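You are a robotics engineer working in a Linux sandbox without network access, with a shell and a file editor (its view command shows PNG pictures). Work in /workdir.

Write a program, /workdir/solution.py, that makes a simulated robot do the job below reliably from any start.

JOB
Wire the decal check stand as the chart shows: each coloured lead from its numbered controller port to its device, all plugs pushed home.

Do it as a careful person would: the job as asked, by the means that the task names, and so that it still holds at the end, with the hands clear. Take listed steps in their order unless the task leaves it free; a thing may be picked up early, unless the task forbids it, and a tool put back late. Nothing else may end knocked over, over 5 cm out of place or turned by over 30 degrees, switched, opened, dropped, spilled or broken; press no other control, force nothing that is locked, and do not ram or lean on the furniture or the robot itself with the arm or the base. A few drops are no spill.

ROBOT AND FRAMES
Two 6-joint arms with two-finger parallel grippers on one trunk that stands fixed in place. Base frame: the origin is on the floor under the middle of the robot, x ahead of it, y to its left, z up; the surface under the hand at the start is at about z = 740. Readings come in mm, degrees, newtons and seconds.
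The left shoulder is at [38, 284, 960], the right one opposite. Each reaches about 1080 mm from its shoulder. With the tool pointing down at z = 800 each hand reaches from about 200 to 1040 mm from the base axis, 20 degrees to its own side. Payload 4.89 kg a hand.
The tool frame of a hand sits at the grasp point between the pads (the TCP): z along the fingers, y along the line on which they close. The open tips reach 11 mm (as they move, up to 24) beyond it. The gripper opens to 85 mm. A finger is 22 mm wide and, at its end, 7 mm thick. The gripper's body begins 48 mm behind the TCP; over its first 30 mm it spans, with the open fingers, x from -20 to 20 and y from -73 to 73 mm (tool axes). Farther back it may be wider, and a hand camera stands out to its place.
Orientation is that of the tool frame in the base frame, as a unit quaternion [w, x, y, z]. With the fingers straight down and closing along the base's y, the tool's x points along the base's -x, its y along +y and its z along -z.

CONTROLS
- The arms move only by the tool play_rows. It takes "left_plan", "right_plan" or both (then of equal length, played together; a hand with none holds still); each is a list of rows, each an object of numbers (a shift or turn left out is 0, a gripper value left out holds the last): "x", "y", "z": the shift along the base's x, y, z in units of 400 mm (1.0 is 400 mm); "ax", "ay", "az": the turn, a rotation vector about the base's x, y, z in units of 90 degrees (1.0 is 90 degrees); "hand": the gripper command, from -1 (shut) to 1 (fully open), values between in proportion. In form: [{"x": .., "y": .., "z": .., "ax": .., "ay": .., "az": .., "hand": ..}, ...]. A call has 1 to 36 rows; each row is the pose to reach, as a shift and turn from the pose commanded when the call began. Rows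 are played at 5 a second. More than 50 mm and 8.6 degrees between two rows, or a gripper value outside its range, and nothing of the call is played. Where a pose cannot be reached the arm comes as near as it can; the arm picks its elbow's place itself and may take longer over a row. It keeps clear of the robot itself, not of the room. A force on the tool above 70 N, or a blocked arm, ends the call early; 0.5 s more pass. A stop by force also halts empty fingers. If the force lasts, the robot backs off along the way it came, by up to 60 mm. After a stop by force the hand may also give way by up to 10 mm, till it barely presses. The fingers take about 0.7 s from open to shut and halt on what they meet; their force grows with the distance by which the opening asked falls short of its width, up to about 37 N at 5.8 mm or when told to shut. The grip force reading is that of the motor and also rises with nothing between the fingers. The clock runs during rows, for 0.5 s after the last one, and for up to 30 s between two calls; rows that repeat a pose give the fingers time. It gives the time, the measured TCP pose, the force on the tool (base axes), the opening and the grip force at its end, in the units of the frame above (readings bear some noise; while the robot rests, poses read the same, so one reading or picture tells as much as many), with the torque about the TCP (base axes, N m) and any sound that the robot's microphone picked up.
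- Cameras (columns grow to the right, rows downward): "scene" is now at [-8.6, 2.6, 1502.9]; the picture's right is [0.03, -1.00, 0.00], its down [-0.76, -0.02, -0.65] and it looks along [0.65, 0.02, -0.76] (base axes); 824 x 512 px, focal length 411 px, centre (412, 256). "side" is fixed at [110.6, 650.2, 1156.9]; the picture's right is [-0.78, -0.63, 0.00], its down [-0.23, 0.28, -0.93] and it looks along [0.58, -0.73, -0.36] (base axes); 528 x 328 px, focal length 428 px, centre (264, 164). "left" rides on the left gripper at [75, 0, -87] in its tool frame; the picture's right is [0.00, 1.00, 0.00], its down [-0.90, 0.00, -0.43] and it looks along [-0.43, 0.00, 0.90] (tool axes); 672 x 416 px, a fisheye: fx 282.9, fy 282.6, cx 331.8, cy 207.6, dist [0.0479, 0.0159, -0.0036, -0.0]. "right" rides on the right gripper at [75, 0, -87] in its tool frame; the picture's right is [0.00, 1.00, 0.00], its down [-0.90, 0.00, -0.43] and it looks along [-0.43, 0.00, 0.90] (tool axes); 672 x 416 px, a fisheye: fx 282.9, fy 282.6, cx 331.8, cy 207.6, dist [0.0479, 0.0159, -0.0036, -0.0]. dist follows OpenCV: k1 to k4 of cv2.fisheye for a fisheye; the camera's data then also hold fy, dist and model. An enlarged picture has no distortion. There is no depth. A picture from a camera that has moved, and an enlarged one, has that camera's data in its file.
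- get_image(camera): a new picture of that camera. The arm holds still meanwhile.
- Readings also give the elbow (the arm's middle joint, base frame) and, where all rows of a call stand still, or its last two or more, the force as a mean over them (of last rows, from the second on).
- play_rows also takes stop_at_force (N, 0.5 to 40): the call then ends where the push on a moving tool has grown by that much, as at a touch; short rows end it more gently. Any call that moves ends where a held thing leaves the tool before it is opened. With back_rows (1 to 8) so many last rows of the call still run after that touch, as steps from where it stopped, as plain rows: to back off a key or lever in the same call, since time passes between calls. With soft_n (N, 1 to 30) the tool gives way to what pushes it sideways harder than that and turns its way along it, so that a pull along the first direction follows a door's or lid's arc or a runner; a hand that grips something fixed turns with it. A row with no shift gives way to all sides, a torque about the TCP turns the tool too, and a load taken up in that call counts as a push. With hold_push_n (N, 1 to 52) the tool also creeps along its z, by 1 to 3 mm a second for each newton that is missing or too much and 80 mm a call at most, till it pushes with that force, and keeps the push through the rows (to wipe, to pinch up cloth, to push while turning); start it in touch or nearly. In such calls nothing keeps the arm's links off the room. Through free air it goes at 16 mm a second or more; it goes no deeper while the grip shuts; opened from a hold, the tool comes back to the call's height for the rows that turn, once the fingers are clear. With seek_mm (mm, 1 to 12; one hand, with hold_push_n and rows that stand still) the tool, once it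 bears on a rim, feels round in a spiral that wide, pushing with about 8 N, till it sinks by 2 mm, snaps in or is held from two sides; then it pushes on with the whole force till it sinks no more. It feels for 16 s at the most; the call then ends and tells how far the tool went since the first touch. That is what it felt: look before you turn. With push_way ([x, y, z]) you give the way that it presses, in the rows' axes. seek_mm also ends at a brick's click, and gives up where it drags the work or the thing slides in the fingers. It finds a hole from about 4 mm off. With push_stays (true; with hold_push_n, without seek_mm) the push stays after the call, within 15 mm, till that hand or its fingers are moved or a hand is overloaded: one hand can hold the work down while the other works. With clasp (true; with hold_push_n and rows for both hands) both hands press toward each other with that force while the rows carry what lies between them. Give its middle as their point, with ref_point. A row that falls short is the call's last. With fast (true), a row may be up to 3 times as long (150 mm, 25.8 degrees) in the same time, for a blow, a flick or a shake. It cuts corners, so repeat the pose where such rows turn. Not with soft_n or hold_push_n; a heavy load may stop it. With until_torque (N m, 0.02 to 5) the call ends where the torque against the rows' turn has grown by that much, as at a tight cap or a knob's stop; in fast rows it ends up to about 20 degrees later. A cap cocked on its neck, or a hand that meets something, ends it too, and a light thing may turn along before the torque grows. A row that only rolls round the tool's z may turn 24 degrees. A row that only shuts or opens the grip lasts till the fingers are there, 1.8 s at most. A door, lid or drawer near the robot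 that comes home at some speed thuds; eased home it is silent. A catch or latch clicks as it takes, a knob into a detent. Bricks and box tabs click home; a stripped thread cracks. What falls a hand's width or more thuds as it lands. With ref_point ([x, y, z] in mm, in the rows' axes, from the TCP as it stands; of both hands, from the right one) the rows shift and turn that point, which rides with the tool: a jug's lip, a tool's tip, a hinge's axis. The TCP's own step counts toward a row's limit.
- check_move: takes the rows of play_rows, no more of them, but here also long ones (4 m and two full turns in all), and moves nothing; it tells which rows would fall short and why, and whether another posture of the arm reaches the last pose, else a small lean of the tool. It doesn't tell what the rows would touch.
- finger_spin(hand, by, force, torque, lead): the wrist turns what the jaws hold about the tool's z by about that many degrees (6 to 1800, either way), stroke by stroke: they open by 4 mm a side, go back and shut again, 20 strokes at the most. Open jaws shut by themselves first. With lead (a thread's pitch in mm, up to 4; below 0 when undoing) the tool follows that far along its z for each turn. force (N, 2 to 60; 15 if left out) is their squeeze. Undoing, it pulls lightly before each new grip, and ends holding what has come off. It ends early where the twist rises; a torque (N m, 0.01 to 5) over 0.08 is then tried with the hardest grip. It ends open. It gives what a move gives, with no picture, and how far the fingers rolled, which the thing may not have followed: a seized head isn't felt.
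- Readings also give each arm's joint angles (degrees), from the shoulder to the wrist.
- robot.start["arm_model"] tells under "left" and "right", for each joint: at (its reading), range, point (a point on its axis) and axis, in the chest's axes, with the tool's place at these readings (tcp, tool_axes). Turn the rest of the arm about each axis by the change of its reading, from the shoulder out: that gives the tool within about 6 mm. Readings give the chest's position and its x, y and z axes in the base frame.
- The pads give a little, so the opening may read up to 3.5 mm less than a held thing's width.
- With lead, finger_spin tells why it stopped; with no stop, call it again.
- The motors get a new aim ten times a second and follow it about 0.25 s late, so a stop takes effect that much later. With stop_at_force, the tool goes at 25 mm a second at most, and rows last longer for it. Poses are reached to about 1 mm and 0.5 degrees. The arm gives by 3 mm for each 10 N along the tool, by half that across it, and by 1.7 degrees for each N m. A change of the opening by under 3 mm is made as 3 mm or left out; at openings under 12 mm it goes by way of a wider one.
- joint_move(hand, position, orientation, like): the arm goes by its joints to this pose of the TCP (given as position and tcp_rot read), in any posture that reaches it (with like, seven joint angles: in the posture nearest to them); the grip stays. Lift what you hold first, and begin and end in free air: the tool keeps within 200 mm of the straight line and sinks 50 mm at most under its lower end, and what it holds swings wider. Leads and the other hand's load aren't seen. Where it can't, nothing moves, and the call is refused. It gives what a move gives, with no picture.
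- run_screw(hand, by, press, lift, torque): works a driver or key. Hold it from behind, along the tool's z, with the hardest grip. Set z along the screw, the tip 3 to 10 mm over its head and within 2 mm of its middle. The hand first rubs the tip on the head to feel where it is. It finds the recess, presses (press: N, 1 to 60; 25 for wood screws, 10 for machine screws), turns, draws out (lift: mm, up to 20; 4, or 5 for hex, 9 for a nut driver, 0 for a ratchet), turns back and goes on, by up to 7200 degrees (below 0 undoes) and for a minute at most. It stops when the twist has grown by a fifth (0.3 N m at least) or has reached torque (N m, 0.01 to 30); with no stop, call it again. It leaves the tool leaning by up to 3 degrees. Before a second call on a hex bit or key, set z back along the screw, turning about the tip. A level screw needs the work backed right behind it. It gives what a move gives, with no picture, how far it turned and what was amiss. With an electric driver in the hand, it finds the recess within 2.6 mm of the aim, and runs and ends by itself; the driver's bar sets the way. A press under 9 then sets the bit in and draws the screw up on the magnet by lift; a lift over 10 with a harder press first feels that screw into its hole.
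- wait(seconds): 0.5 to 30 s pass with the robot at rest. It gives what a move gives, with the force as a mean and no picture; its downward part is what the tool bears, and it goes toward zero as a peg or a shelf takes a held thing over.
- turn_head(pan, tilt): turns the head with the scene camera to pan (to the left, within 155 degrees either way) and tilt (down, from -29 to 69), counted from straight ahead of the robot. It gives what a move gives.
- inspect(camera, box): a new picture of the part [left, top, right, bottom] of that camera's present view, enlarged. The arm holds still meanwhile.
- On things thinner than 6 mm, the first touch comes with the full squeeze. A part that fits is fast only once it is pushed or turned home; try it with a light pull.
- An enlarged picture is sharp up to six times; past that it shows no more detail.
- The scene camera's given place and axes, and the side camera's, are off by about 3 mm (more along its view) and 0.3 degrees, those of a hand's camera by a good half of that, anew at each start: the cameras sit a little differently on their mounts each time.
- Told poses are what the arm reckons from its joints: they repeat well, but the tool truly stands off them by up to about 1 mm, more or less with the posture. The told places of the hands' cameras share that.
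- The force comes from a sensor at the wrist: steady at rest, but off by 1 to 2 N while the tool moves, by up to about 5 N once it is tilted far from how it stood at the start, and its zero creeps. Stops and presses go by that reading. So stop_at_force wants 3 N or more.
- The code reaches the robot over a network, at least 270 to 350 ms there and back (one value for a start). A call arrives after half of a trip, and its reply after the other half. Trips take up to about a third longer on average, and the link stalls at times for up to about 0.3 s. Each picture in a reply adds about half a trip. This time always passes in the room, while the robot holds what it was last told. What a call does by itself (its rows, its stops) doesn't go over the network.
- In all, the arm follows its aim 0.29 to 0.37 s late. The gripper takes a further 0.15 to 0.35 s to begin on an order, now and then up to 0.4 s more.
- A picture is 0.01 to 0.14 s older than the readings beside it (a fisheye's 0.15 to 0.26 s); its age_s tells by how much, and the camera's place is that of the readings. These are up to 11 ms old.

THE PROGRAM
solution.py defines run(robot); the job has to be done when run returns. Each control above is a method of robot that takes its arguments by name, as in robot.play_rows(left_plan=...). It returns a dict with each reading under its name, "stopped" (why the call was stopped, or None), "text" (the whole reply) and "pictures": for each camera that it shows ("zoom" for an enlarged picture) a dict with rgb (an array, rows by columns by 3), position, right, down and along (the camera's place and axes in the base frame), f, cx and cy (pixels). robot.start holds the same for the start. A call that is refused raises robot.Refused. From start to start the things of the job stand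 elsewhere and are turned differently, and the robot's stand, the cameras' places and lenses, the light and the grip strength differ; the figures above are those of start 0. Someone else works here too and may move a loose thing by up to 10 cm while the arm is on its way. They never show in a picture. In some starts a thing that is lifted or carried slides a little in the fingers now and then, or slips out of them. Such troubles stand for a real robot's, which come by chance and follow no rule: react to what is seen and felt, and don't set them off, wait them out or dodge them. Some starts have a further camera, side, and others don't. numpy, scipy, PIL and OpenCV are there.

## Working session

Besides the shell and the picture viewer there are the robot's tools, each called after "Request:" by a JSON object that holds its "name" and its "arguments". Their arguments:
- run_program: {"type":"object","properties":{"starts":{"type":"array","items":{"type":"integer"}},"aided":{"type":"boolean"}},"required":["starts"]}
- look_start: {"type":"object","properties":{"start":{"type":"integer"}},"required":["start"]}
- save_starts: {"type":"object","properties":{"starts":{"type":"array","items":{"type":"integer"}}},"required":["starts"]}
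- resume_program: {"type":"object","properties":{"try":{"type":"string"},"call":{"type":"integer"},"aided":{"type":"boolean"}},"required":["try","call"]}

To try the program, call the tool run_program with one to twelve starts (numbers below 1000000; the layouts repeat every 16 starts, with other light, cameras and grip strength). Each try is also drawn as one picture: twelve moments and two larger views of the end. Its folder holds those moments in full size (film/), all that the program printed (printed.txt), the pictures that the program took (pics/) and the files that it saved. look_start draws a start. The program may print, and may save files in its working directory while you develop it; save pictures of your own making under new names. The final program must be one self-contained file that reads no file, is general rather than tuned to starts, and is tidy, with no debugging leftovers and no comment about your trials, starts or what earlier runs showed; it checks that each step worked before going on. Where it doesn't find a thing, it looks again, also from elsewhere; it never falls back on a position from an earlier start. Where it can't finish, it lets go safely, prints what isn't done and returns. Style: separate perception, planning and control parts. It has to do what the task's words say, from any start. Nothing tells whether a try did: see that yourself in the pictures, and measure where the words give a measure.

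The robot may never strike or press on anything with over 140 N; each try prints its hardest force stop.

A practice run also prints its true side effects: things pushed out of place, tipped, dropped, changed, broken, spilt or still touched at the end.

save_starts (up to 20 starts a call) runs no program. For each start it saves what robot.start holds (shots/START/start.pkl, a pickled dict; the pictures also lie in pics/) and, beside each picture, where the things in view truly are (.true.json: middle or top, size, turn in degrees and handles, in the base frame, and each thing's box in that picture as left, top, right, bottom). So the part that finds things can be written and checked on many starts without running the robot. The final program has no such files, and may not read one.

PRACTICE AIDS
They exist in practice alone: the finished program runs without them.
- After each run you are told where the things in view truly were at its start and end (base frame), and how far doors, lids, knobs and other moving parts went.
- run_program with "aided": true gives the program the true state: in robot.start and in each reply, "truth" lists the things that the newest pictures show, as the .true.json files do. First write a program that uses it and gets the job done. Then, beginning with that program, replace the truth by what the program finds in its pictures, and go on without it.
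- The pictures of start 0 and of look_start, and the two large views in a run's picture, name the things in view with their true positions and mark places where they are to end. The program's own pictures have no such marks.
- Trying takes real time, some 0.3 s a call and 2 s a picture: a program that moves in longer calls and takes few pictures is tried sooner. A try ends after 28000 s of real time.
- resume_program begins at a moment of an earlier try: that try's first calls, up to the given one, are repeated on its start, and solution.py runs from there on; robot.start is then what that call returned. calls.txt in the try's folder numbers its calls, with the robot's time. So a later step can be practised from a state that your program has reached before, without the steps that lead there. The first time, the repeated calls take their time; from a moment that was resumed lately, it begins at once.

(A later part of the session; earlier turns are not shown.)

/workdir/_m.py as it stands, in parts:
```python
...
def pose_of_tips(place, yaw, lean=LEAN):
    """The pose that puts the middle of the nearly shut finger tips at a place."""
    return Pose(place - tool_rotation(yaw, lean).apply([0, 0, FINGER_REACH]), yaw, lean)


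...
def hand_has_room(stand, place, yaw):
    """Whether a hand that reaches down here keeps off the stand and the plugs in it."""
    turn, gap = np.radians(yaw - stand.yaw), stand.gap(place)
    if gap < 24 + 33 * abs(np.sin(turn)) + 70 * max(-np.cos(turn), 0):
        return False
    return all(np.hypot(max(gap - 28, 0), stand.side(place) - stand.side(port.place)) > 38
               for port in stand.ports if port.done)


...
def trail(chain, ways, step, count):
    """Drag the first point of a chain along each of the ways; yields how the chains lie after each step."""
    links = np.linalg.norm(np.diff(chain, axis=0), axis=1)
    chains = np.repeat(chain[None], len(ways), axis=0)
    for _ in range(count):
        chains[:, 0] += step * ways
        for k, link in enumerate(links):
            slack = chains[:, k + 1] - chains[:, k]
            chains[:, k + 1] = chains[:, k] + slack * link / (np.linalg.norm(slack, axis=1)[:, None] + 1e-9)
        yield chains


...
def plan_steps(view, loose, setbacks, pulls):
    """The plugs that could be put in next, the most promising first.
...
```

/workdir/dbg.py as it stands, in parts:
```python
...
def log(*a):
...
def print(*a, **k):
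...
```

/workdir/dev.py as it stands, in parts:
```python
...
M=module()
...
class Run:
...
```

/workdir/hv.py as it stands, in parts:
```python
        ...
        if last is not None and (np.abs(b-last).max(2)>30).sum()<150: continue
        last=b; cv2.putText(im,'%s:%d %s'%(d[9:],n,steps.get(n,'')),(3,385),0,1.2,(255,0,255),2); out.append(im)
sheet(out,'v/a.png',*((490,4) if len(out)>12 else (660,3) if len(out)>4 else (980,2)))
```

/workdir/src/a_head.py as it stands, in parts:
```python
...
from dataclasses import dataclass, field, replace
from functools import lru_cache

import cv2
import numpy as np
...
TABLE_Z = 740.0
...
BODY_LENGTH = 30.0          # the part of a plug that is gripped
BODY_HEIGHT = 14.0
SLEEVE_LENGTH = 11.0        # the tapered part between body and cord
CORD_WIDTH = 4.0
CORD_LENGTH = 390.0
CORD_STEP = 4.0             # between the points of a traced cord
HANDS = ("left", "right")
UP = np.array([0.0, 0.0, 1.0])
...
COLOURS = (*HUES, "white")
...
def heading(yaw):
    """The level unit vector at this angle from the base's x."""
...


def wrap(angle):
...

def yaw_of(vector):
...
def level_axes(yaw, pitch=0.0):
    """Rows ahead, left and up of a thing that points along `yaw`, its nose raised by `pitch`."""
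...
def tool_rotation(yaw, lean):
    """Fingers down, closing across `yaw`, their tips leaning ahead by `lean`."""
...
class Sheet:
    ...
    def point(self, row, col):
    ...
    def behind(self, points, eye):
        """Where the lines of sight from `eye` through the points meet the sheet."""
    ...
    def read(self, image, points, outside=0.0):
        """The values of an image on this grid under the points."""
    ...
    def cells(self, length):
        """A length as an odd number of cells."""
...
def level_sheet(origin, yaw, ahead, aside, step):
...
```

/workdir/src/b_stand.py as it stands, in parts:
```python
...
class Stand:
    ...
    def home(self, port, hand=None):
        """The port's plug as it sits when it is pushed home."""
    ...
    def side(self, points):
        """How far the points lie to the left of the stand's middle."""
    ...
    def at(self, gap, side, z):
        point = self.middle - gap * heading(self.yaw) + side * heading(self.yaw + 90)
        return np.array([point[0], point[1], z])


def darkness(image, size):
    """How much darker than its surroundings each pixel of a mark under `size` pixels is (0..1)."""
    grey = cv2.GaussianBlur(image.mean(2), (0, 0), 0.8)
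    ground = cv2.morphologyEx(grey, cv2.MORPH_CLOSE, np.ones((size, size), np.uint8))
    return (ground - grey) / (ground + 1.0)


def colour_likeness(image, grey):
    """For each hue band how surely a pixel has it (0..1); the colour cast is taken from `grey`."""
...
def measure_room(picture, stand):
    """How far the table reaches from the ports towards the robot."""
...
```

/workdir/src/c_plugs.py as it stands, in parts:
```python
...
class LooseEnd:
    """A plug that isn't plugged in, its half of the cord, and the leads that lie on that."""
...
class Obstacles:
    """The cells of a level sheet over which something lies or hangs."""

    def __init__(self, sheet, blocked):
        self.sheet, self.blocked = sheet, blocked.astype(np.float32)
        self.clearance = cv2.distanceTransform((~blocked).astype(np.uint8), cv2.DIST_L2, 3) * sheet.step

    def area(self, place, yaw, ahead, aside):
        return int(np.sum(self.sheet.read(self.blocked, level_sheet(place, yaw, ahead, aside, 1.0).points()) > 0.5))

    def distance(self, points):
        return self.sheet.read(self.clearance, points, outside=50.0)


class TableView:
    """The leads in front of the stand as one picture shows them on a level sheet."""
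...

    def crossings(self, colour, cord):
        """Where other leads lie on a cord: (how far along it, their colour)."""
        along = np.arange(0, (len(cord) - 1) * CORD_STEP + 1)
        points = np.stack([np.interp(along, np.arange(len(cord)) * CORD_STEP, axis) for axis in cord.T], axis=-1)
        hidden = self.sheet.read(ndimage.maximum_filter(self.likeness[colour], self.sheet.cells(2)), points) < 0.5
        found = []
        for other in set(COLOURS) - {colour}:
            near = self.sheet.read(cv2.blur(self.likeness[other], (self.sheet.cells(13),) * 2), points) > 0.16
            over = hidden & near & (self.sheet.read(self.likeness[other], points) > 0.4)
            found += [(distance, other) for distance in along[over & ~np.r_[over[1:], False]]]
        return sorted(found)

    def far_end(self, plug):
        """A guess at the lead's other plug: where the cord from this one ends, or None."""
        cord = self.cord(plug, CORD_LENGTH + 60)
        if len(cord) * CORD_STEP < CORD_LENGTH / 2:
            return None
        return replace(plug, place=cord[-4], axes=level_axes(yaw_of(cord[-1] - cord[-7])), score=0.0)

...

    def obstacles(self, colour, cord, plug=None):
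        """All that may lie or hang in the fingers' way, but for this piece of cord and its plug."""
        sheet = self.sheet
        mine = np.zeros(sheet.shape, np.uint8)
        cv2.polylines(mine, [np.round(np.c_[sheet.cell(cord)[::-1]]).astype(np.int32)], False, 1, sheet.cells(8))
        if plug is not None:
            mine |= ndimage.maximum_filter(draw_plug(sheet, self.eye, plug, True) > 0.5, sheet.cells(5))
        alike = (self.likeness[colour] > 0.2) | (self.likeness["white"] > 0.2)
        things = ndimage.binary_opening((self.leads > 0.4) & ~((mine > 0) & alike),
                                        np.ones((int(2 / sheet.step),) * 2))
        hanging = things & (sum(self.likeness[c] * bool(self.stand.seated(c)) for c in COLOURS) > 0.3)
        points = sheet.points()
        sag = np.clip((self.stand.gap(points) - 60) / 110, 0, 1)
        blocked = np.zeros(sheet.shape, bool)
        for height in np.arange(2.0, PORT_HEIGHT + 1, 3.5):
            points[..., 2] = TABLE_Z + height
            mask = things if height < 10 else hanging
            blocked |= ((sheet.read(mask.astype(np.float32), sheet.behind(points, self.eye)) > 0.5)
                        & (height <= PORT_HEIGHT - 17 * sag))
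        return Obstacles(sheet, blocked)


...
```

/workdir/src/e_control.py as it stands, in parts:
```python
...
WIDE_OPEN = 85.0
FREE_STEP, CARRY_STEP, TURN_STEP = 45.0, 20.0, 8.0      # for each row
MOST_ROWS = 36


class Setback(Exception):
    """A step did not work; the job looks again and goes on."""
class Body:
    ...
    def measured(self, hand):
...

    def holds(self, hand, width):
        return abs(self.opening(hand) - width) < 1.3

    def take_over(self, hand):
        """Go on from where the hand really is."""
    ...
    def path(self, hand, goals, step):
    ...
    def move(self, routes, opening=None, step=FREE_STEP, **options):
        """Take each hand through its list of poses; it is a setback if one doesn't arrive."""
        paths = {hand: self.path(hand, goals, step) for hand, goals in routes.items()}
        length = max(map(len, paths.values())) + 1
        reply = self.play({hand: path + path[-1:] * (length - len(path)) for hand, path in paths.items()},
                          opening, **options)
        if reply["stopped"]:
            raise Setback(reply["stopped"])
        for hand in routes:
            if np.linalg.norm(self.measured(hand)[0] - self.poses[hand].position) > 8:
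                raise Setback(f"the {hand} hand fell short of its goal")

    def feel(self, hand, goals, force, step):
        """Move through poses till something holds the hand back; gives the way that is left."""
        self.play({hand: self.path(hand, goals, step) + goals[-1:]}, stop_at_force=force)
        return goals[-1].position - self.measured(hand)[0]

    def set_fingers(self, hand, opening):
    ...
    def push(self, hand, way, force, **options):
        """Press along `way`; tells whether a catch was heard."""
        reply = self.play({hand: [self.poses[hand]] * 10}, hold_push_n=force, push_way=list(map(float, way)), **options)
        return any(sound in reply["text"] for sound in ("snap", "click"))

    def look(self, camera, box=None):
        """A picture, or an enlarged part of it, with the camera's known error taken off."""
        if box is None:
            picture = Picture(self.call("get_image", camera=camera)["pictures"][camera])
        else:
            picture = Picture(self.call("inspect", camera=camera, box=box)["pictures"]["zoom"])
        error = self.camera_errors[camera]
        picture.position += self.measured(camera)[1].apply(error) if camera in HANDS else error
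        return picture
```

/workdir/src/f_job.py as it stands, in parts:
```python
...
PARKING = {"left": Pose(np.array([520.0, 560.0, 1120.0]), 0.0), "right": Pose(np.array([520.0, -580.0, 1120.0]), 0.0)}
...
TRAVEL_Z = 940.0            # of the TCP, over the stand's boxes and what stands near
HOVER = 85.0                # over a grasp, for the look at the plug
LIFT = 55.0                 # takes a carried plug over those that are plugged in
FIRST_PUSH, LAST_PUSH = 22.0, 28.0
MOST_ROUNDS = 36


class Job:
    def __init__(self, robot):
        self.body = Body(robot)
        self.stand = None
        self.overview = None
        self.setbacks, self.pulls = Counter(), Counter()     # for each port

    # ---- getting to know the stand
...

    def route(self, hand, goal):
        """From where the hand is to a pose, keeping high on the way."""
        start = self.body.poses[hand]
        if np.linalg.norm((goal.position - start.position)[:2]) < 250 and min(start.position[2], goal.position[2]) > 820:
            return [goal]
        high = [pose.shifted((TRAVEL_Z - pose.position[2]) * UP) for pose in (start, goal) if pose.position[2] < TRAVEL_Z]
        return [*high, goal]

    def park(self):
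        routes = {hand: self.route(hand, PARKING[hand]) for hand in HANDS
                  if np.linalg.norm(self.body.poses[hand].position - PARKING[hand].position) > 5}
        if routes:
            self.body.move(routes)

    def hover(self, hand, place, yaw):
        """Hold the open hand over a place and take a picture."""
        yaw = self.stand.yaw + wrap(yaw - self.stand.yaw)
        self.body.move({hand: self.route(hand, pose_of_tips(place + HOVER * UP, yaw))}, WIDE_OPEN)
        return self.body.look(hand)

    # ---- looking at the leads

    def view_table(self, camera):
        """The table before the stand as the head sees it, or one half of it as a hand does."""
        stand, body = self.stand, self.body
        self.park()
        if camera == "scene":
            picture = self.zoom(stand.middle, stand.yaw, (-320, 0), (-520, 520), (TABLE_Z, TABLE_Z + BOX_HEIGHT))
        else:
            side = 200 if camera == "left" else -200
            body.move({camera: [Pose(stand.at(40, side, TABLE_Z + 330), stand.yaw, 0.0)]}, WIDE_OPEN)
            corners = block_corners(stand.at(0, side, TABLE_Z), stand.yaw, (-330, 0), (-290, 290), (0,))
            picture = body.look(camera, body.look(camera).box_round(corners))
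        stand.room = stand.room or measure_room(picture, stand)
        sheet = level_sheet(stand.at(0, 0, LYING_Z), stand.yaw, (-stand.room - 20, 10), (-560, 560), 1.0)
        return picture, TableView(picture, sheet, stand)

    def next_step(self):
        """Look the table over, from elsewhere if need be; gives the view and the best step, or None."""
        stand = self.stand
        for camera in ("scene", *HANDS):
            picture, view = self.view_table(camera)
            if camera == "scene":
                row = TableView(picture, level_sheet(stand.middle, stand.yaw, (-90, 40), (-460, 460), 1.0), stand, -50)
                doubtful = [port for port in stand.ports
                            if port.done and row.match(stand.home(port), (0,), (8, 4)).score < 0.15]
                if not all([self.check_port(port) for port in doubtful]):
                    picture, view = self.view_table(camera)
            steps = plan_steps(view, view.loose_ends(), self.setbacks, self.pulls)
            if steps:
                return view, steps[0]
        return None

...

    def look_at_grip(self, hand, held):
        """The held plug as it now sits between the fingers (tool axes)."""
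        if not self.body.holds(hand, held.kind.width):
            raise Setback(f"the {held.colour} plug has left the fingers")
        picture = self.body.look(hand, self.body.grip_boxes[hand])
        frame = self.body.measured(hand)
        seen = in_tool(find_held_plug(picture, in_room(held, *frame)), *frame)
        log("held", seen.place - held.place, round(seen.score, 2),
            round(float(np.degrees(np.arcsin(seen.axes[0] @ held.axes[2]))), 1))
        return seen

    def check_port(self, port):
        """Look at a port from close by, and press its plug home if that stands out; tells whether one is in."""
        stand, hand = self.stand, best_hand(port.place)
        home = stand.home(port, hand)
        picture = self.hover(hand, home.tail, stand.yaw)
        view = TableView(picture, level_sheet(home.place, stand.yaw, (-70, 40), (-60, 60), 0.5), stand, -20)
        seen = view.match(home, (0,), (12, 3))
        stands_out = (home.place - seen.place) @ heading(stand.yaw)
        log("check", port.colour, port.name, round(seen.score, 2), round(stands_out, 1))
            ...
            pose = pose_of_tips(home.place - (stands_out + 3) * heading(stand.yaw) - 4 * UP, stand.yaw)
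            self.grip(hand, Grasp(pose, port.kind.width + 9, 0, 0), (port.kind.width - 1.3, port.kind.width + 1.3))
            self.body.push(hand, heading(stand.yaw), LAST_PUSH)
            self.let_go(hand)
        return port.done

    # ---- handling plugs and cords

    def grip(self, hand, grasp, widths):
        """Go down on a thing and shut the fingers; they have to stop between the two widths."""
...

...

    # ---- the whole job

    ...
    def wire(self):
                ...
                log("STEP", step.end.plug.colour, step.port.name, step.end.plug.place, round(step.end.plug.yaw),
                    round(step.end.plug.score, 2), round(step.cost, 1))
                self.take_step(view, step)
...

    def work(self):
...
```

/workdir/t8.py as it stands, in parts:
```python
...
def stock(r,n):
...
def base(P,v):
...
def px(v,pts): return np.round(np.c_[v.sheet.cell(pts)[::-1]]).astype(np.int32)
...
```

```bash
cd /workdir; cp -r src src_v2; python3 - <<'E'
import re
p='src/c_plugs.py'; s=open(p).read()
s=s.replace('''    """The cells of a level sheet over which something lies or hangs."""

    def __init__(self, sheet, blocked):
        self.sheet, self.blocked = sheet, blocked.astype(np.float32)
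        self.clearance = cv2.distanceTransform((~blocked).astype(np.uint8), cv2.DIST_L2, 3) * sheet.step

    def area(self, place, yaw, ahead, aside):
        return int(np.sum(self.sheet.read(self.blocked, level_sheet(place, yaw, ahead, aside, 1.0).points()) > 0.5))
''','''    """The cells of a level sheet over which something lies or hangs; the bulky things are plugs."""

    def __init__(self, sheet, blocked, bulky):
        self.sheet, self.blocked, self.bulky = sheet, blocked.astype(np.float32), bulky.astype(np.float32)
        self.clearance = cv2.distanceTransform((~blocked).astype(np.uint8), cv2.DIST_L2, 3) * sheet.step

    def area(self, place, yaw, ahead, aside, bulky=False):
        points = level_sheet(place, yaw, ahead, aside, 1.0).points()
        return int(np.sum(self.sheet.read(self.bulky if bulky else self.blocked, points) > 0.5))
''')
s=s.replace('''    def crossings(self, colour, cord):
        """Where other leads lie on a cord: (how far along it, their colour)."""
        along = np.arange(0, (len(cord) - 1) * CORD_STEP + 1)
        points = np.stack([np.interp(along, np.arange(len(cord)) * CORD_STEP, axis) for axis in cord.T], axis=-1)
''','''    def crossings(self, plug, cord):
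        """Where other leads lie on a plug or its cord: (how far behind the plug's tail, their colour)."""
        colour, body = plug.colour, BODY_LENGTH + SLEEVE_LENGTH - 4
        line, marks = np.vstack([plug.tail + body * plug.axes[0], cord]), np.r_[-body, np.arange(len(cord)) * CORD_STEP]
        along = np.arange(marks[0], marks[-1] + 1)
        points = np.stack([np.interp(along, marks, axis) for axis in line.T], axis=-1)
''')
old=s[s.index('    def far_end'):s.index('    def obstacles')]
s=s.replace(old,'''    def hidden_end(self, plug):
        """A guess at the lead's other end, from where the cord of this plug is last seen; or None."""
        cord = self.cord(plug, CORD_LENGTH)[::-1]
        unseen = CORD_LENGTH - len(cord) * CORD_STEP
        if unseen > CORD_LENGTH / 2:
            return None
        axes = level_axes(yaw_of(cord[0] - cord[6]))
        place = cord[0] + (unseen + SLEEVE_LENGTH + BODY_LENGTH / 2) * axes[0]
        return LooseEnd(replace(plug, place=place, axes=axes, score=0.0), cord[:len(cord) // 2], [])

    def loose_ends(self):
        """For each colour that has free ports, the loose ends that are seen or guessed."""
        stand, loose = self.stand, {}
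        taken = [self.sheet.behind(stand.home(port).place, self.eye) for port in stand.ports if port.done]
        for colour in filter(stand.free, COLOURS):
            free = stand.free(colour)
            plugs = [plug for plug in self.plugs(colour, free[0].kind)
                     if all(np.linalg.norm(place - plug.place) > 20 for place in taken)][:len(free)]
            ends = [LooseEnd(plug, cord, self.crossings(plug, cord)) for plug, cord in zip(plugs, map(self.cord, plugs))]
            if len(free) == 1 and not ends:
                ends += filter(None, [self.hidden_end(stand.home(stand.seated(colour)[0]))])
            if ends:
                loose[colour] = ends
        return loose

''')
s=s.replace('''        return Obstacles(sheet, blocked)
''','''        disc = cv2.getStructuringElement(cv2.MORPH_ELLIPSE, (sheet.cells(10),) * 2)
        return Obstacles(sheet, blocked, cv2.morphologyEx(things.astype(np.uint8), cv2.MORPH_OPEN, disc))
''')
open(p,'w').write(s)

p='src/b_stand.py'; s=open(p).read()
s=s.replace('''        point = self.middle - gap * heading(self.yaw) + side * heading(self.yaw + 90)
        return np.array([point[0], point[1], z])
''','''        point = self.middle - gap * heading(self.yaw) + side * heading(self.yaw + 90)
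        return np.array([point[0], point[1], z])

    def off_cord(self, colour, points):
        """How far the points lie outside the V in which a cord hangs when both its plugs are in."""
        sides = [self.side(port.place) for port in self.ports if port.colour == colour]
        half = np.ptp(sides) / 2
        depth = np.sqrt(max(CORD_LENGTH ** 2 / 4 - half ** 2, 1))
        aside, out = np.abs(self.side(points) - np.mean(sides)) - half, self.gap(points) - BODY_LENGTH - SLEEVE_LENGTH
        slanting = (aside * depth + (out - 20) * half) / np.hypot(depth, half)
        return np.max([aside, slanting, out - depth], axis=0)
''')
open(p,'w').write(s)
p='src/a_head.py'; s=open(p).read()
s=s.replace('from functools import lru_cache\n','from functools import lru_cache\nfrom itertools import permutations\n')
open(p,'w').write(s)
E
cat > src/d_plan.py <<'E'


# ---------------------------------------------------------------------------- planning: poses and reach

LEAN = 3.0                  # keeps the wrist back from the devices
FINGER_WIDTH = 22.0
FINGER_THICKNESS = 7.0
FINGER_REACH = 24.0         # of the nearly shut tips beyond the TCP
ARM_AXES = {"left": np.array([60.0, 420.0]), "right": np.array([60.0, -420.0])}      # about which the arms swing
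LEAST_REACH = 305.0         # from that axis, with the tool pointing down
MOST_REACH = {790.0: 920.0, 860.0: 910.0, 940.0: 888.0, 1120.0: 790.0}                # by the TCP's height
LYING_Z = TABLE_Z + BODY_HEIGHT / 2


@dataclass
class Pose:
    position: np.ndarray
    yaw: float
    lean: float = LEAN

    @property
    def rotation(self):
        return tool_rotation(self.yaw, self.lean)

    def shifted(self, shift):
        return replace(self, position=self.position + shift)

    def at_height(self, z):
        return self.shifted((z - self.position[2]) * UP)

    def towards(self, other, part):
        return Pose(*(mine + part * (its - mine) for mine, its in
                      ((self.position, other.position), (self.yaw, other.yaw), (self.lean, other.lean))))


def pose_of_tips(place, yaw, lean=LEAN):
    """The pose that puts the middle of the nearly shut finger tips at a place."""
    return Pose(place - tool_rotation(yaw, lean).apply([0, 0, FINGER_REACH]), yaw, lean)


def in_tool(plug, position, rotation):
    return replace(plug, place=rotation.inv().apply(plug.place - position), axes=rotation.inv().apply(plug.axes))


def in_room(held, position, rotation):
    return replace(held, place=position + rotation.apply(held.place), axes=rotation.apply(held.axes))


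def aim_plug(held, tip, yaw, pitch=0.0):
    """The pose that holds a plug along `yaw`, nose up by `pitch`, with its tip at a place; `held` is in tool axes."""
    lean = float(np.clip(np.degrees(np.arctan2(held.axes[0, 2], -held.axes[0, 0])) + pitch, -6, 22))
    return Pose(tip - tool_rotation(yaw, lean).apply(held.tip), yaw, lean)


def spare_reach(hand, places):
    """How far the places lie within the ring in which a hand can work."""
    distance = np.linalg.norm(places[..., :2] - ARM_AXES[hand], axis=-1)
    return np.minimum(MOST_REACH[790.0] - distance, distance - LEAST_REACH)


def shared_reach(*places):
    """The spare reach of the hand that is best for all these places (or arrays of places)."""
    return np.max([np.min(np.broadcast_arrays(*(spare_reach(hand, p) for p in places)), axis=0) for hand in HANDS], axis=0)


def best_hand(*places):
    return max(HANDS, key=lambda hand: min(spare_reach(hand, place) for place in places))


def within_reach(hand, pose):
    """A pose in free air, drawn in as far as the arm needs it."""
    out = np.r_[pose.position[:2] - ARM_AXES[hand], 0]
    most = np.interp(pose.position[2], list(MOST_REACH), list(MOST_REACH.values()))
    return pose.shifted(out * (np.clip(np.linalg.norm(out), LEAST_REACH, most) / np.linalg.norm(out) - 1))


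def wrist_yaw(hand, place, yaw):
    """The yaw, counted the way round that the wrist can turn to it."""
    out = place[:2] - ARM_AXES[hand]
    bearing = yaw_of(out) + (-10 if hand == "right" else 10)
    return bearing + wrap(yaw - bearing)


# ---------------------------------------------------------------------------- planning: grasps

PINCH_OPENING = 15.0
LITTLE = 4                  # mm2 of clutter that count as none


@dataclass
class Grasp:
    """How the fingers take a plug or a cord; it isn't `free` if they would be stopped or take more."""
    pose: Pose
    opening: float
    free: bool = True
    cost: float = 0.0
    cord_index: int = 0         # the point of the cord that is pinched


def hand_has_room(stand, place, yaw):
    """Whether a hand that reaches down here keeps off the stand and the plugs in it."""
    turn, gap = np.radians(yaw - stand.yaw), stand.gap(place)
    if gap < 24 + 33 * abs(np.sin(turn)) + 70 * max(-np.cos(turn), 0):
        return False
    return all(np.hypot(max(gap - 28, 0), stand.side(place) - stand.side(port.place)) > 38
               for port in stand.ports if port.done)


def finger_zone(opening):
    """Along and across: what the fingers land on or sweep together."""
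    along, across = FINGER_WIDTH / 2 + 1.5, opening / 2 + FINGER_THICKNESS + 1.5
    return (-along, along), (-across, across)


def grasp_plug(stand, obstacles, plug, ahead, yaw):
    """The best grasp so far ahead of a plug's middle; the tips stay above the cords that lie beside it."""
    half, along = plug.kind.width / 2, FINGER_WIDTH / 2 + 3
    on_it = obstacles.area(plug.place, plug.yaw, (ahead - along, ahead + along), (2.5 - half, half - 2.5))
    grasps = []
    for play, aside in ((6, 0), (4, 0), (5, 2.5), (5, -2.5), (2.5, 0)):
        place, opening = plug.place + [ahead, aside, 0] @ plug.axes, 2 * (half + play)
        beside, bulk = (obstacles.area(place, yaw, *finger_zone(opening), bulky) for bulky in (False, True))
        place[2] = TABLE_Z + (CORD_WIDTH + 0.6 if beside > LITTLE else 1.5)
        in_the_way = on_it + 3 * bulk + 500 * (not hand_has_room(stand, place, yaw))
        cost = (0.05 * (6 - play) + 0.04 * abs(aside) + (beside > LITTLE) * (0.4 + beside / 300)
                + (in_the_way > LITTLE) * (1.5 + in_the_way / 100))
        grasps.append(Grasp(pose_of_tips(place, yaw), opening, in_the_way <= LITTLE, cost))
    return min(grasps, key=lambda grasp: grasp.cost)


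def plan_grasp(stand, obstacles, plug):
    """The grasp with which a plug is lifted and plugged in."""
    grasps = [(grasp_plug(stand, obstacles, plug, ahead, plug.yaw), ahead) for ahead in (-3.0, 1.0, -7.0)]
    grasp = min(grasps, key=lambda pair: pair[0].cost + 0.05 * abs(pair[1] + 3))[0]
    if obstacles.area(plug.place, plug.yaw, (0, BODY_LENGTH / 2 + plug.kind.nose - 3), (-1.5, 1.5)) > 2 * LITTLE:
        return replace(grasp, free=False, cost=grasp.cost + 1)
    return grasp


def pinch_cord(stand, obstacles, cord, index):
    """The grasp of a cord at one of its points."""
    before, after = cord[index] - cord[index - 3], cord[index + 3] - cord[index]
    yaw = stand.yaw + wrap(2 * (yaw_of(before + after) - stand.yaw)) / 2
    place = np.array([*cord[index - 2:index + 3, :2].mean(0), TABLE_Z + 0.8])
    clutter = (obstacles.area(place, yaw, *finger_zone(PINCH_OPENING))
               + 500 * (not hand_has_room(stand, place, yaw) or stand.gap(place) > stand.room - 12))
    cost = (0.4 + index * CORD_STEP / 150 + (clutter > LITTLE) * (1.5 + clutter / 60)
            + abs(wrap(yaw_of(after) - yaw_of(before))) / 60)
    return Grasp(pose_of_tips(place, yaw, 0.0), PINCH_OPENING, clutter <= LITTLE, cost, index)


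# ---------------------------------------------------------------------------- planning: moving a plug on the table

COVERED, UNCOVERED = 36.0, 48.0         # from a plug's middle to the V of a finished cord
DRAG_STEP = 5.0


def stray(stand, places):
    """How far the places lie outside the part of the table where plugs can be seen and taken."""
    gap, half_width = stand.gap(places), max(abs(stand.side(port.place)) for port in stand.ports) + 55
    near_arm = [LEAST_REACH + 15 - np.linalg.norm(places[..., :2] - axis, axis=-1) for axis in ARM_AXES.values()]
    limits = [75 - gap, gap - stand.room + 70, np.abs(stand.side(places)) - half_width, *near_arm]
    return np.maximum(limits, 0).sum(0)


def resting_cost(stand, obstacles, colour, places, axes):
    """How badly a plug would lie at these places, pointing along the axes."""
    crowding = sum(np.maximum(room - obstacles.distance(places + ahead * axes), 0)
                   for ahead, room in ((-24, 10), (-3, 26), (22, 12)))
    taut = sum(np.maximum(np.linalg.norm(places - stand.home(port).tail, axis=-1) - CORD_LENGTH + 50, 0)
               for port in stand.seated(colour))
    return crowding / 6 + (stray(stand, places) + taut) / 10


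def plan_resting_place(view, end, port, earlier, other_plugs):
    """Where to lay a plug so that the cords of the earlier leads won't cover it: (place, cost)."""
    stand, plug = view.stand, end.plug
    places = level_sheet(plug.place, stand.yaw, (-200, 200), (-260, 260), 8.0).points().reshape(-1, 3)
    way = np.linalg.norm(places - plug.place, axis=1)
    cost = (resting_cost(stand, view.obstacles(plug.colour, end.cord[:25], plug), plug.colour, places, plug.axes[0])
            + way / 200 + (way / 170) ** 2 + np.linalg.norm(places - port.place, axis=1) / 1500
            + 9 * (shared_reach(places, plug.place) < 5) + 2.0 * (shared_reach(places, port.place) < 10))
    for colour in earlier:
        cost += np.clip((UNCOVERED - stand.off_cord(colour, places)) / 4, 0, 4 if stand.free(colour) else 1)
    bend = end.cord[-1]
    for other in other_plugs:
        part = np.clip((places - bend) @ (other - bend) / (np.sum((places - bend) ** 2, axis=1) + 1), 0, 1)
        cost += np.maximum(28 - np.linalg.norm(bend + part[:, None] * (places - bend) - other, axis=1), 0) / 14
    cost += np.maximum(np.linalg.norm(plug.place - bend) - 50 - np.linalg.norm(places - bend, axis=1), 0) / 60
    return places[cost.argmin()], cost.min()


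def trail(chain, ways):
    """Drag the first point of a chain along each of the ways; yields how the chains lie after each step."""
    links = np.linalg.norm(np.diff(chain, axis=0), axis=1)
    chains = np.repeat(chain[None], len(ways), axis=0)
    while True:
        chains[:, 0] += DRAG_STEP * ways
        for k, link in enumerate(links):
            slack = chains[:, k + 1] - chains[:, k]
            chains[:, k + 1] = chains[:, k] + slack * link / (np.linalg.norm(slack, axis=1)[:, None] + 1e-9)
        yield chains


@dataclass
class Shift:
    """Take a plug, or the cord behind it, and slide it along the table."""
    grasp: Grasp
    way: np.ndarray
    cost: float


def shifts(stand, obstacles, plug, cord, grasp, whim):
    """For one grasp, the best shift of each length."""
    index = grasp.cord_index
    turns = np.arange(-75, 76, 15) if index else np.arange(-180, 180, 20)
    ways = heading(turns + (yaw_of(cord[index + 3] - cord[index - 3]) if index else plug.yaw))
    chain = np.vstack([cord[index:0:-2], cord[0], plug.place]) * [1, 1, 0] + LYING_Z * UP
    on_the_way = grasp.cost + 0.6 * np.sin(np.radians(turns)) ** 2 + whim(len(turns))
    for count, chains in zip(range(1, 19 if plug.score else 41), trail(chain, ways)):
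        fingers = grasp.pose.position + count * DRAG_STEP * ways
        if index:
            places, axes = chains[:, -1], chains[:, -1] - chains[:, -2]
            axes = axes / np.linalg.norm(axes, axis=1)[:, None]
        else:
            places, axes = plug.place + count * DRAG_STEP * ways, plug.axes[0]
        on_the_way = (on_the_way + 0.04 + 0.2 * (obstacles.distance(fingers) < 13)
                      + 0.08 * (obstacles.distance(places - BODY_LENGTH / 2 * axes) < 7))
        cost = (on_the_way + resting_cost(stand, obstacles, plug.colour, places, axes)
                + np.maximum(70 - stand.gap(fingers), 0) / 10 + 9 * (shared_reach(fingers, grasp.pose.position) < 0))
        if count >= 5:
            yield Shift(grasp, count * DRAG_STEP * ways[cost.argmin()], cost.min())


def plan_shift(stand, near, wide, plug, cord, tries):
    """The short slide that frees a plug from what lies on or beside it; each try varies it more.

    `near` holds the obstacles as seen from close by, `wide` those on the whole table.
    """
    chance = np.random.default_rng(tries)

    def whim(count):
        return min(0.7 * tries, 3.0) * (chance.random(count) + chance.random())

    yaw = stand.yaw + wrap(2 * (plug.yaw - stand.yaw)) / 2
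    grasps = [grasp_plug(stand, near, plug, ahead, yaw) for ahead in (-3, -11, -19, -28, 7, 15) if plug.score]
    grasps += [pinch_cord(stand, near, cord, index) for index in range(3, min(len(cord) - 3, 30), 2)]
    return min((shift for grasp in sorted(grasps, key=lambda grasp: grasp.cost)[:8]
                for shift in shifts(stand, wide, plug, cord, grasp, whim)), key=lambda shift: shift.cost, default=None)


# ---------------------------------------------------------------------------- planning: the order

@dataclass
class Step:
    """Put a loose end into its port or, if `rest` is a place, lay it there for later."""
    end: LooseEnd
    port: Port
    rest: np.ndarray = None
    cost: float = 0.0


def plan_order(stand, loose, tries):
    """The leads' colours in the order that has the fewest plugs moved aside and takes upper leads first."""
    places = level_sheet(stand.at(0, 0, LYING_Z), stand.yaw, (-stand.room, 0), (-500, 500), 10.0).points()
    places = places[stray(stand, places) == 0]
    uncovered = {colour: stand.off_cord(colour, places) > UNCOVERED for colour in COLOURS}
    finished = [colour for colour in COLOURS if not stand.free(colour)]

    @lru_cache(maxsize=None)
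    def lead_cost(colour, earlier):
        cost = 0.0
        for end in loose[colour]:
            if any(stand.off_cord(other, end.plug.place) < COVERED for other in earlier):
                free = places[np.all([uncovered[other] for other in (*earlier, *finished)], axis=0)]
                way = np.linalg.norm(free - end.plug.place, axis=1).min(initial=200)
                cost += 0.5 + way / 200 + (way / 100) ** 2
            cost += sum(1.4 - distance / 200 + 2 * (distance < 10) for distance, other in end.crossings
                        if other in loose and other not in earlier)
        return cost

    def order_cost(order):
        ports = stand.free(order[0])
        first = 1.2 * max(min(tries[port] for port in ports) - 2, 0) - 6 * (len(ports) == 1)
        return first + sum(lead_cost(colour, frozenset(order[:k])) for k, colour in enumerate(order))

    return min(permutations(loose), key=order_cost)


def pair_up(stand, ends):
    """A step to its port for each end of a lead, such that the cord needn't cross itself."""
    ports = stand.free(ends[0].plug.colour)
    if len(ends) < len(ports):
        ports.sort(key=lambda port: np.linalg.norm(port.place - ends[0].plug.place))
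    ends = sorted(ends, key=lambda end: stand.side(end.cord[len(end.cord) // 2:]).mean())
    return [Step(end, port) for end, port in zip(ends, ports)]


def plug_in_cost(view, step, other, tries):
    """Low for the end that is easy to take, near its port, and whose cord won't come over the other plug."""
    stand, end, plug = view.stand, step.end, step.end.plug
    grasp = plan_grasp(stand, view.obstacles(plug.colour, end.cord[:20], plug), plug)
    cost = (min(grasp.cost, 2.0) + np.linalg.norm(plug.place - step.port.place) / 400 + 0.7 * tries[step.port]
            + 2 * (plug.score < 0.2) + 1.0 * (shared_reach(plug.place, step.port.place) < 0))
    if other is not step:
        cord = stand.home(step.port).tail - end.cord[-1]
        to_the_left = (other.end.plug.place - end.cord[-1]) @ heading(yaw_of(cord) + 90)
        cost += np.clip((30 - to_the_left * np.sign(stand.side(other.port.place) - stand.side(step.port.place))) / 12, 0, 2)
    return cost


def plan_step(view, tries, rests):
    """The next step, or None: plug the first lead in, once the plugs that it would cover are laid aside.

    For each port, `tries` counts the setbacks and shifts, and `rests` how often its plug was laid aside.
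    """
    stand, loose = view.stand, view.loose_ends()
    if not loose:
        return None
    order = plan_order(stand, loose, tries)
    steps = {colour: pair_up(stand, ends) for colour, ends in loose.items()}
    log("order", *order)

    def lay_aside(step):
        earlier = set(COLOURS) - set(order[order.index(step.port.colour):])
        others = [end.plug.place for ends in loose.values() for end in ends if end is not step.end]
        return Step(step.end, step.port, *plan_resting_place(view, step.end, step.port, earlier, others))

    covered = [lay_aside(step) for colour in order[1:] for step in steps[colour]
               if step.end.plug.score > 0.25 and rests[step.port] < 3
               and stand.off_cord(order[0], step.end.plug.place) < COVERED]
    covered = [step for step in covered if step.cost < 4 and stand.off_cord(order[0], step.rest) > COVERED]
    if covered:
        return min(covered, key=lambda step: step.cost)
    pair = steps[order[0]]
    step = min(zip(pair, pair[::-1]), key=lambda two: plug_in_cost(view, *two, tries))[0]
    return step if shared_reach(step.end.plug.place, step.port.place) >= 0 else lay_aside(step)
E
python3 - <<'E'
p='/workdir/src/e_control.py'; s=open(p).read()
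s=s.replace('''MOST_ROWS = 36
''','''MOST_ROWS = 36
GIVE = 0.3                  # of the arm, in mm for each newton
''')
s=s.replace('''    def holds(self''','''    def force(self, hand):
        return np.array(self.readings[hand + "_contact_force"], float)

    def holds(self''')
old=s[s.index('        paths = {hand: self.path(hand, goals, step) for'):s.index('    def feel')]
s=s.replace(old,'''        for tolerance in (2.5, 6.0):
            paths = {hand: self.path(hand, goals, step) for hand, goals in routes.items()}
            length = max(map(len, paths.values())) + 1
            reply = self.play({hand: path + path[-1:] * (length - len(path)) for hand, path in paths.items()},
                              opening, **options)
            if reply["stopped"]:
                raise Setback(reply["stopped"])
            routes = {hand: goals[-1:] for hand, goals in routes.items()
                      if np.linalg.norm(self.measured(hand)[0] - goals[-1].position) > tolerance}
            if not routes:
                return
            for hand in routes:
                log("astray", self.measured(hand)[0] - self.poses[hand].position)
                self.take_over(hand)
        raise Setback("a hand fell short of its goal")

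''')
old=s[s.index('        """Press along `way`'):s.index('    def look(')]
s=s.replace(old,'''        """Press along `way` and ease off again; tells whether a catch was heard."""
        reply = self.play({hand: [self.poses[hand]] * 10}, hold_push_n=force, push_way=list(map(float, way)), **options)
        if not reply["stopped"]:
            position, rotation = self.aims[hand]
            self.aims[hand] = position - GIVE * (self.force(hand) @ way) * way, rotation
            self.play({hand: [self.poses[hand]] * 3})
        return any(sound in reply["text"] for sound in ("snap", "click"))

''')
open(p,'w').write(s)

p='/workdir/src/f_job.py'; s=open(p).read()
s=s.replace('''FIRST_PUSH, LAST_PUSH = 22.0, 28.0
MOST_ROUNDS = 36
''','''FIRST_PUSH, LAST_PUSH = 22.0, 28.0
NOSE_UP = 2.0               # a push dips the plug's nose by more than this
MOST_ROUNDS = 50
''')
s=s.replace('''        self.setbacks, self.pulls = Counter(), Counter()     # for each port
''','''        self.setbacks, self.shifts, self.rests = Counter(), Counter(), Counter()     # for each port
''')
old=s[s.index('    def route('):s.index('    # ---- looking at the leads')]
s=s.replace(old,'''    def route(self, hand, goal):
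        """From where the hand is to a pose in free air, keeping high on the way."""
        start, high = self.body.poses[hand], []
        if np.linalg.norm((goal.position - start.position)[:2]) > 250 or min(start.position[2], goal.position[2]) < 820:
            high = [pose.at_height(TRAVEL_Z) for pose in (start, goal) if pose.position[2] < TRAVEL_Z]
        return [within_reach(hand, pose) for pose in (*high, goal)]

    def park(self, but=None):
        routes = {hand: self.route(hand, PARKING[hand]) for hand in HANDS
                  if hand != but and np.linalg.norm(self.body.poses[hand].position - PARKING[hand].position) > 5}
        if routes:
            self.body.move(routes)

    def hover(self, hand, place, yaw):
        """Hold the open hand over a place on the table, with the other one out of its way."""
        self.park(but=hand)
        pose = pose_of_tips(place + HOVER * UP, wrist_yaw(hand, place, yaw))
        self.body.move({hand: self.route(hand, pose)}, WIDE_OPEN)

''')
s=s.replace('''            body.move({camera: [Pose(stand.at(40, side, TABLE_Z + 330), stand.yaw, 0.0)]}, WIDE_OPEN)
''','''            body.move({camera: self.route(camera, Pose(stand.at(40, side, TABLE_Z + 330), stand.yaw, 0.0))}, WIDE_OPEN)
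''')
old=s[s.index('            steps = plan_steps('):s.index('    def look_at_grip')]
s=s.replace(old,'''            step = plan_step(view, self.setbacks + self.shifts, self.rests)
            if step is not None:
                return view, step
        return None

    def close_look(self, hand, plug):
        """Find a plug again from right above it; gives it with its cord and the obstacles round it, or None."""
        for _ in range(3):
            self.hover(hand, plug.place, plug.yaw)
            sheet = level_sheet(plug.place, plug.yaw, (-135, 70), (-85, 85), 0.5)
            view = TableView(self.body.look(hand), sheet, self.stand)
            plugs = [p for p in view.plugs(plug.colour, plug.kind) if p.score > 0.25]
            if not plugs:
                break
            seen = min(plugs, key=lambda p: np.linalg.norm(p.place - plug.place) - 40 * p.score)
            log("close", seen.place - plug.place, round(wrap(seen.yaw - plug.yaw)), round(seen.score, 2))
            if np.linalg.norm(seen.place - plug.place) < 15 and abs(wrap(seen.yaw - plug.yaw)) < 20:
                cord = view.cord(seen, 100)
                return seen, cord, view.obstacles(seen.colour, cord, seen)
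            plug = seen
        return None

''')
s=s.replace('''        picture = self.hover(hand, home.tail, stand.yaw)
        view = TableView(picture, level_sheet(home.place, stand.yaw, (-70, 40), (-60, 60), 0.5), stand, -20)
''','''        self.hover(hand, home.tail, stand.yaw)
        view = TableView(self.body.look(hand), level_sheet(home.place, stand.yaw, (-70, 40), (-60, 60), 0.5), stand, -20)
''')
s=s.replace('''Grasp(pose, port.kind.width + 9, 0, 0), (port.kind.width - 1.3, port.kind.width + 1.3))''','''Grasp(pose, port.kind.width + 9), port.kind.width)''')
old=s[s.index('    def grip('):s.index('    # ---- the whole job')]
s=s.replace(old,'''    def grip(self, hand, grasp, width=None):
        """Go down on a thing and shut the fingers; they have to stop on it, at its width if that is given."""
        body = self.body
        pose = replace(grasp.pose, yaw=wrist_yaw(hand, grasp.pose.position, grasp.pose.yaw))
        body.move({hand: [within_reach(hand, pose.shifted(60 * UP)), pose.shifted(36 * UP)]}, grasp.opening, step=12)
        left = body.feel(hand, [pose], 4, 4)
        log("down", left)
        if left[2] < -3:
            raise Setback("something lies in the fingers' way")
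        reached = body.set_fingers(hand, 0)
        log("width", reached)
        if reached < 1 or (width and not body.holds(hand, width)):
            raise Setback(f"the fingers stopped at {reached} mm, which is not what they were to take")

    def let_go(self, hand, height=45.0):
        """Open the fingers and raise them gently; a cord that has caught on them is given slack."""
        body = self.body
        body.set_fingers(hand, body.opening(hand) + 10)
        start = body.poses[hand]
        for more in (10, 20, 30):
            if np.linalg.norm(body.feel(hand, [within_reach(hand, start.shifted(height * UP))], 5, 15)) < 4:
                return
            log("caught", body.force(hand))
            pull = body.force(hand) * [1, 1, 0]
            start = start.shifted(more * pull / (np.linalg.norm(pull) + 1))
            body.feel(hand, [start.shifted(15 * UP)], 5, 15)
            body.set_fingers(hand, body.opening(hand) + more)
        raise Setback("something hangs on the fingers")

    def lift_over(self, hand, goal, force):
        """Bring a held plug to a pose, over the other plugs and clear of the stand; a snag stops it."""
        body, stand = self.body, self.stand
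        backed = [pose.shifted(-max(60 - stand.gap(pose.position), 0) * heading(stand.yaw))
                  for pose in (body.poses[hand], goal)]
        high = [within_reach(hand, pose.at_height(LYING_Z + FINGER_REACH + LIFT)) for pose in backed]
        body.move({hand: [*high, goal]}, step=CARRY_STEP, stop_at_force=force)

    def lay_down(self, hand, pose):
        self.lift_over(hand, pose.shifted(20 * UP), 10)
        self.body.feel(hand, [pose], 4, 4)

    def insert(self, hand, held, port):
        """Push a plug home: it has to snap in or be seen all the way in."""
        body, stand, way, mouth = self.body, self.stand, heading(self.stand.yaw), port.seen_by[hand]
        for seek in (4, 7):
            held = self.look_at_grip(hand, held)
            aim = before = aim_plug(held, mouth - 2.5 * way, stand.yaw, NOSE_UP)
            if abs(aim.rotation.apply(held.axes[0])[2]) > 0.15:
                raise Setback(f"the {held.colour} plug has tipped in the fingers")
            for force, options in ((FIRST_PUSH, {"seek_mm": seek}), (LAST_PUSH, {})):
                body.move({hand: [aim]}, step=5)
                heard = body.push(hand, way, force, **options)
                held = self.look_at_grip(hand, held)
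                tip = in_room(held, *body.measured(hand)).tip
                depth = (tip - mouth) @ way
                log("push", heard, round(depth - held.kind.nose, 1), round(body.poses[hand].lean - aim.lean))
                if depth > held.kind.nose - (2.5 if heard else 1.2):
                    return
                if depth < 2:
                    break
                aim = aim_plug(held, tip, stand.yaw)
            body.move({hand: [body.poses[hand].shifted(-(max(depth, 0) + 6) * way), before.shifted(-5 * way)]}, step=5)
        raise Setback(f"the {held.colour} plug didn't go into {port.name}")

    def plug_in(self, hand, plug, grasp, port):
        body, stand = self.body, self.stand
        self.grip(hand, grasp, plug.kind.width)
        taken_at = body.poses[hand]
        held = in_tool(plug, *body.measured(hand))
        held = replace(held, place=held.place * [1, 0, 1], axes=tool_rotation(0, LEAN).as_matrix())
        try:
            self.lift_over(hand, aim_plug(held, port.seen_by[hand] - 8 * heading(stand.yaw), stand.yaw),
                           min(6 + 2 * self.setbacks[port], 14))
            self.insert(hand, held, port)
        except Setback:
            if body.opening(hand) > 6:
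                self.lay_down(hand, taken_at)
            raise
        port.done = True
        self.let_go(hand)

    def lay_aside(self, hand, plug, grasp, place):
        self.grip(hand, grasp, plug.kind.width)
        self.lay_down(hand, self.body.poses[hand].shifted((place - plug.place) * [1, 1, 0]))
        self.let_go(hand)

    def slide(self, shift):
        """Take a plug or its cord and draw it along the table, as far as it goes easily."""
        body, start = self.body, shift.grasp.pose.position
        hand = best_hand(start, start + shift.way)
        if body.poses[hand].position[2] > TRAVEL_Z:
            self.hover(hand, start - FINGER_REACH * UP, shift.grasp.pose.yaw)
        self.grip(hand, shift.grasp)
        pose = body.poses[hand].shifted((5 if shift.grasp.cord_index else 1.5) * UP)
        left = body.feel(hand, [pose, pose.shifted(shift.way)], 4, 4)
        log("slid", left, body.opening(hand))
        if np.linalg.norm(left) > 4:
            body.feel(hand, [body.poses[hand].towards(pose, 0.3)], 4, 4)
        self.let_go(hand, 150)

    def take_step(self, view, step):
        """Take a plug to its port or its resting place, or first slide it free."""
        stand, end, port = self.stand, step.end, step.port
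        hand = best_hand(end.plug.place, port.place if step.rest is None else step.rest)
        wide = view.obstacles(port.colour, end.cord, end.plug)
        self.rests[port] += step.rest is not None
        found = self.close_look(hand, end.plug) if end.plug.score else None
        if found is None and end.plug.score and self.setbacks[port] <= self.shifts[port]:
            raise Setback(f"the {port.colour} plug is not where it was")
        plug, cord, near = found or (end.plug, end.cord, wide)
        grasp = plan_grasp(stand, near, plug)
        log("grasp", grasp.free, round(grasp.cost, 2))
        balked = self.setbacks[port] > self.shifts[port] + 1
        overdue = self.shifts[port] > 2 * self.setbacks[port] + 2
        if found and (grasp.free and not balked or overdue):
            if step.rest is None:
                return self.plug_in(hand, plug, grasp, port)
            return self.lay_aside(hand, plug, grasp, step.rest)
        shift = plan_shift(stand, near, wide, plug, cord, self.shifts[port])
        if shift is None:
            raise Setback(f"there is no place to take the {port.colour} lead by")
        log("SHIFT", shift.grasp.cord_index, round((shift.grasp.pose.position - plug.place) @ plug.axes[0]), shift.way,
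            round(shift.grasp.cost, 1), round(shift.cost, 1))
        self.shifts[port] += 1
        return self.slide(shift)

''')
s=s.replace('''                    self.let_go(hand)

    def wire''','''                    self.let_go(hand, 150)

    def wire''')
s=s.replace('''round(step.end.plug.score, 2), round(step.cost, 1))''','''round(step.end.plug.score, 2), *(() if step.rest is None else ("REST", step.rest - step.end.plug.place, round(step.cost, 1))))''')
open(p,'w').write(s)
E
cat > t9.py <<'E'
from t8 import *
from collections import Counter
M.log=lambda *a: txt.append(' '.join(str(x)[:1] for x in a[1:]))
out=[]
for a in sys.argv[1:]:
    d,ns=a.split(':'); r=Run(d); st=r.stand
    for n in map(int,ns.split(',')):
        if n==0: n=[m[0] for m in r.meta if m[1]['camera']=='scene' and m[0]>13][0]
        P,v,seated,_=stock(r,n); st.room=M.measure_room(P,st); t=time.time(); txt=[]
        v=M.TableView(P,M.level_sheet(st.at(0,0,747),st.yaw,(-st.room-20,10),(-560,560),1.0),st)
        s=M.plan_step(v,Counter(),Counter()); t1=time.time(); im=base(P,v); p=s.end.plug
        pts=v.sheet.points(); im[M.stray(st,pts)>0]=im[M.stray(st,pts)>0]*0.8
        first=[c for c in M.COLOURS if c[0]==txt[0][0]][0]
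        im[np.abs(st.off_cord(first,pts))<1]=0
        goal=s.port.place if s.rest is None else s.rest
        q=px(v,np.array([p.place,goal])); cv2.arrowedLine(im,tuple(map(int,q[0])),tuple(map(int,q[1])),(255,0,255),2)
        o=v.obstacles(p.colour,s.end.cord,p); g=M.plan_grasp(st,o,p)
        txt.append('%s %s c%.1f g%d %.1f'%(p.colour,'in' if s.rest is None else 'rest',s.cost,g.free,g.cost))
        if not g.free:
            u=M.plan_shift(st,o,o,p,s.end.cord,0)
            q=px(v,np.array([u.grasp.pose.position,u.grasp.pose.position+u.way])); cv2.arrowedLine(im,tuple(map(int,q[0])),tuple(map(int,q[1])),(255,255,0),2); txt.append('shift %d %.1f %.1f'%(u.grasp.cord_index,u.grasp.cost,u.cost))
        print(d,n,st.middle[:2].round(),round(t1-t,1),round(time.time()-t1,1),' | '.join(txt))
        im=im[::-1,::-1].copy(); cv2.putText(im,'%s:%d %s'%(d[9:],n,txt[0]),(3,im.shape[0]-8),0,1.0,(255,0,255),2); out.append(im)
sheet(out,'v/a.png',*((660,3) if len(out)>6 else (1000,2)))
E
python3 t9.py 008_start{0,2,5,12,13,15}:0 006_start{1,4,8,9,14}:0
```

```text
008_start0 15 [785. -70.] 2.4 0.3 y g o r b w | white rest c0.3 g1 0.0
008_start2 15 [ 885. -171.] 2.0 0.3 g b w y o r | red rest c1.5 g1 0.0
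008_start5 15 [885. -70.] 2.0 0.3 g o r b w y | red rest c0.9 g1 0.0
008_start12 15 [785.  30.] 2.1 0.3 r g b w y o | green rest c0.2 g1 0.0
008_start13 15 [ 835. -170.] 2.1 0.3 r g b w y o | green rest c0.8 g1 0.0
008_start15 15 [ 585. -119.] 2.0 0.3 r g o b w y | orange rest c0.4 g1 0.0Traceback (most recent call last):
  File "/workdir/t9.py", line 6, in <module>
    d,ns=a.split(':'); r=Run(d); st=r.stand
                         ~~~^^^
  File "/workdir/dev.py", line 20, in __init__
    s.meta=pickle.load(open(s.d+'/pics.pkl','rb'))
                       ~~~~^^^^^^^^^^^^^^^^^^^^^^
FileNotFoundError: [Errno 2] No such file or directory: 'runs/006_start1/pics.pkl'
```

```bash
cd /workdir; python3 t9.py 008_start{0,2,5,12,13,15}:0 008_start13:71,111,172 008_start15:71,125,265 && echo ok
```

```text
008_start0 15 [785. -70.] 2.5 0.3 y g o r b w | white rest c0.3 g1 0.0
008_start2 15 [ 885. -171.] 2.0 0.3 g b w y o r | red rest c1.5 g1 0.0
008_start5 15 [885. -70.] 2.3 0.3 g o r b w y | red rest c0.9 g1 0.0
008_start12 15 [785.  30.] 2.3 0.3 r g b w y o | green rest c0.2 g1 0.0
008_start13 15 [ 835. -170.] 2.2 0.3 r g b w y o | green rest c0.8 g1 0.0
008_start15 15 [ 585. -119.] 2.1 0.3 r g o b w y | orange rest c0.4 g1 0.0
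008_start13 71 [ 835. -170.] 1.4 0.3 b w y o | yellow rest c1.0 g1 0.0
008_start13 111 [ 835. -170.] 1.4 0.3 o b w y | orange in c0.0 g1 1.1
008_start13 172 [ 835. -170.] 1.3 0.3 o y b | orange in c0.0 g1 1.3
008_start15 71 [ 585. -119.] 1.7 0.4 o b w y | orange in c0.0 g1 0.0
008_start15 125 [ 585. -119.] 1.3 0.4 o b y | orange in c0.0 g0 1.0 | shift 0 0.0 0.6
008_start15 265 [ 585. -119.] 0.9 0.4 y o b | yellow in c0.0 g0 7.1 | shift 27 1.1 2.0
ok
```

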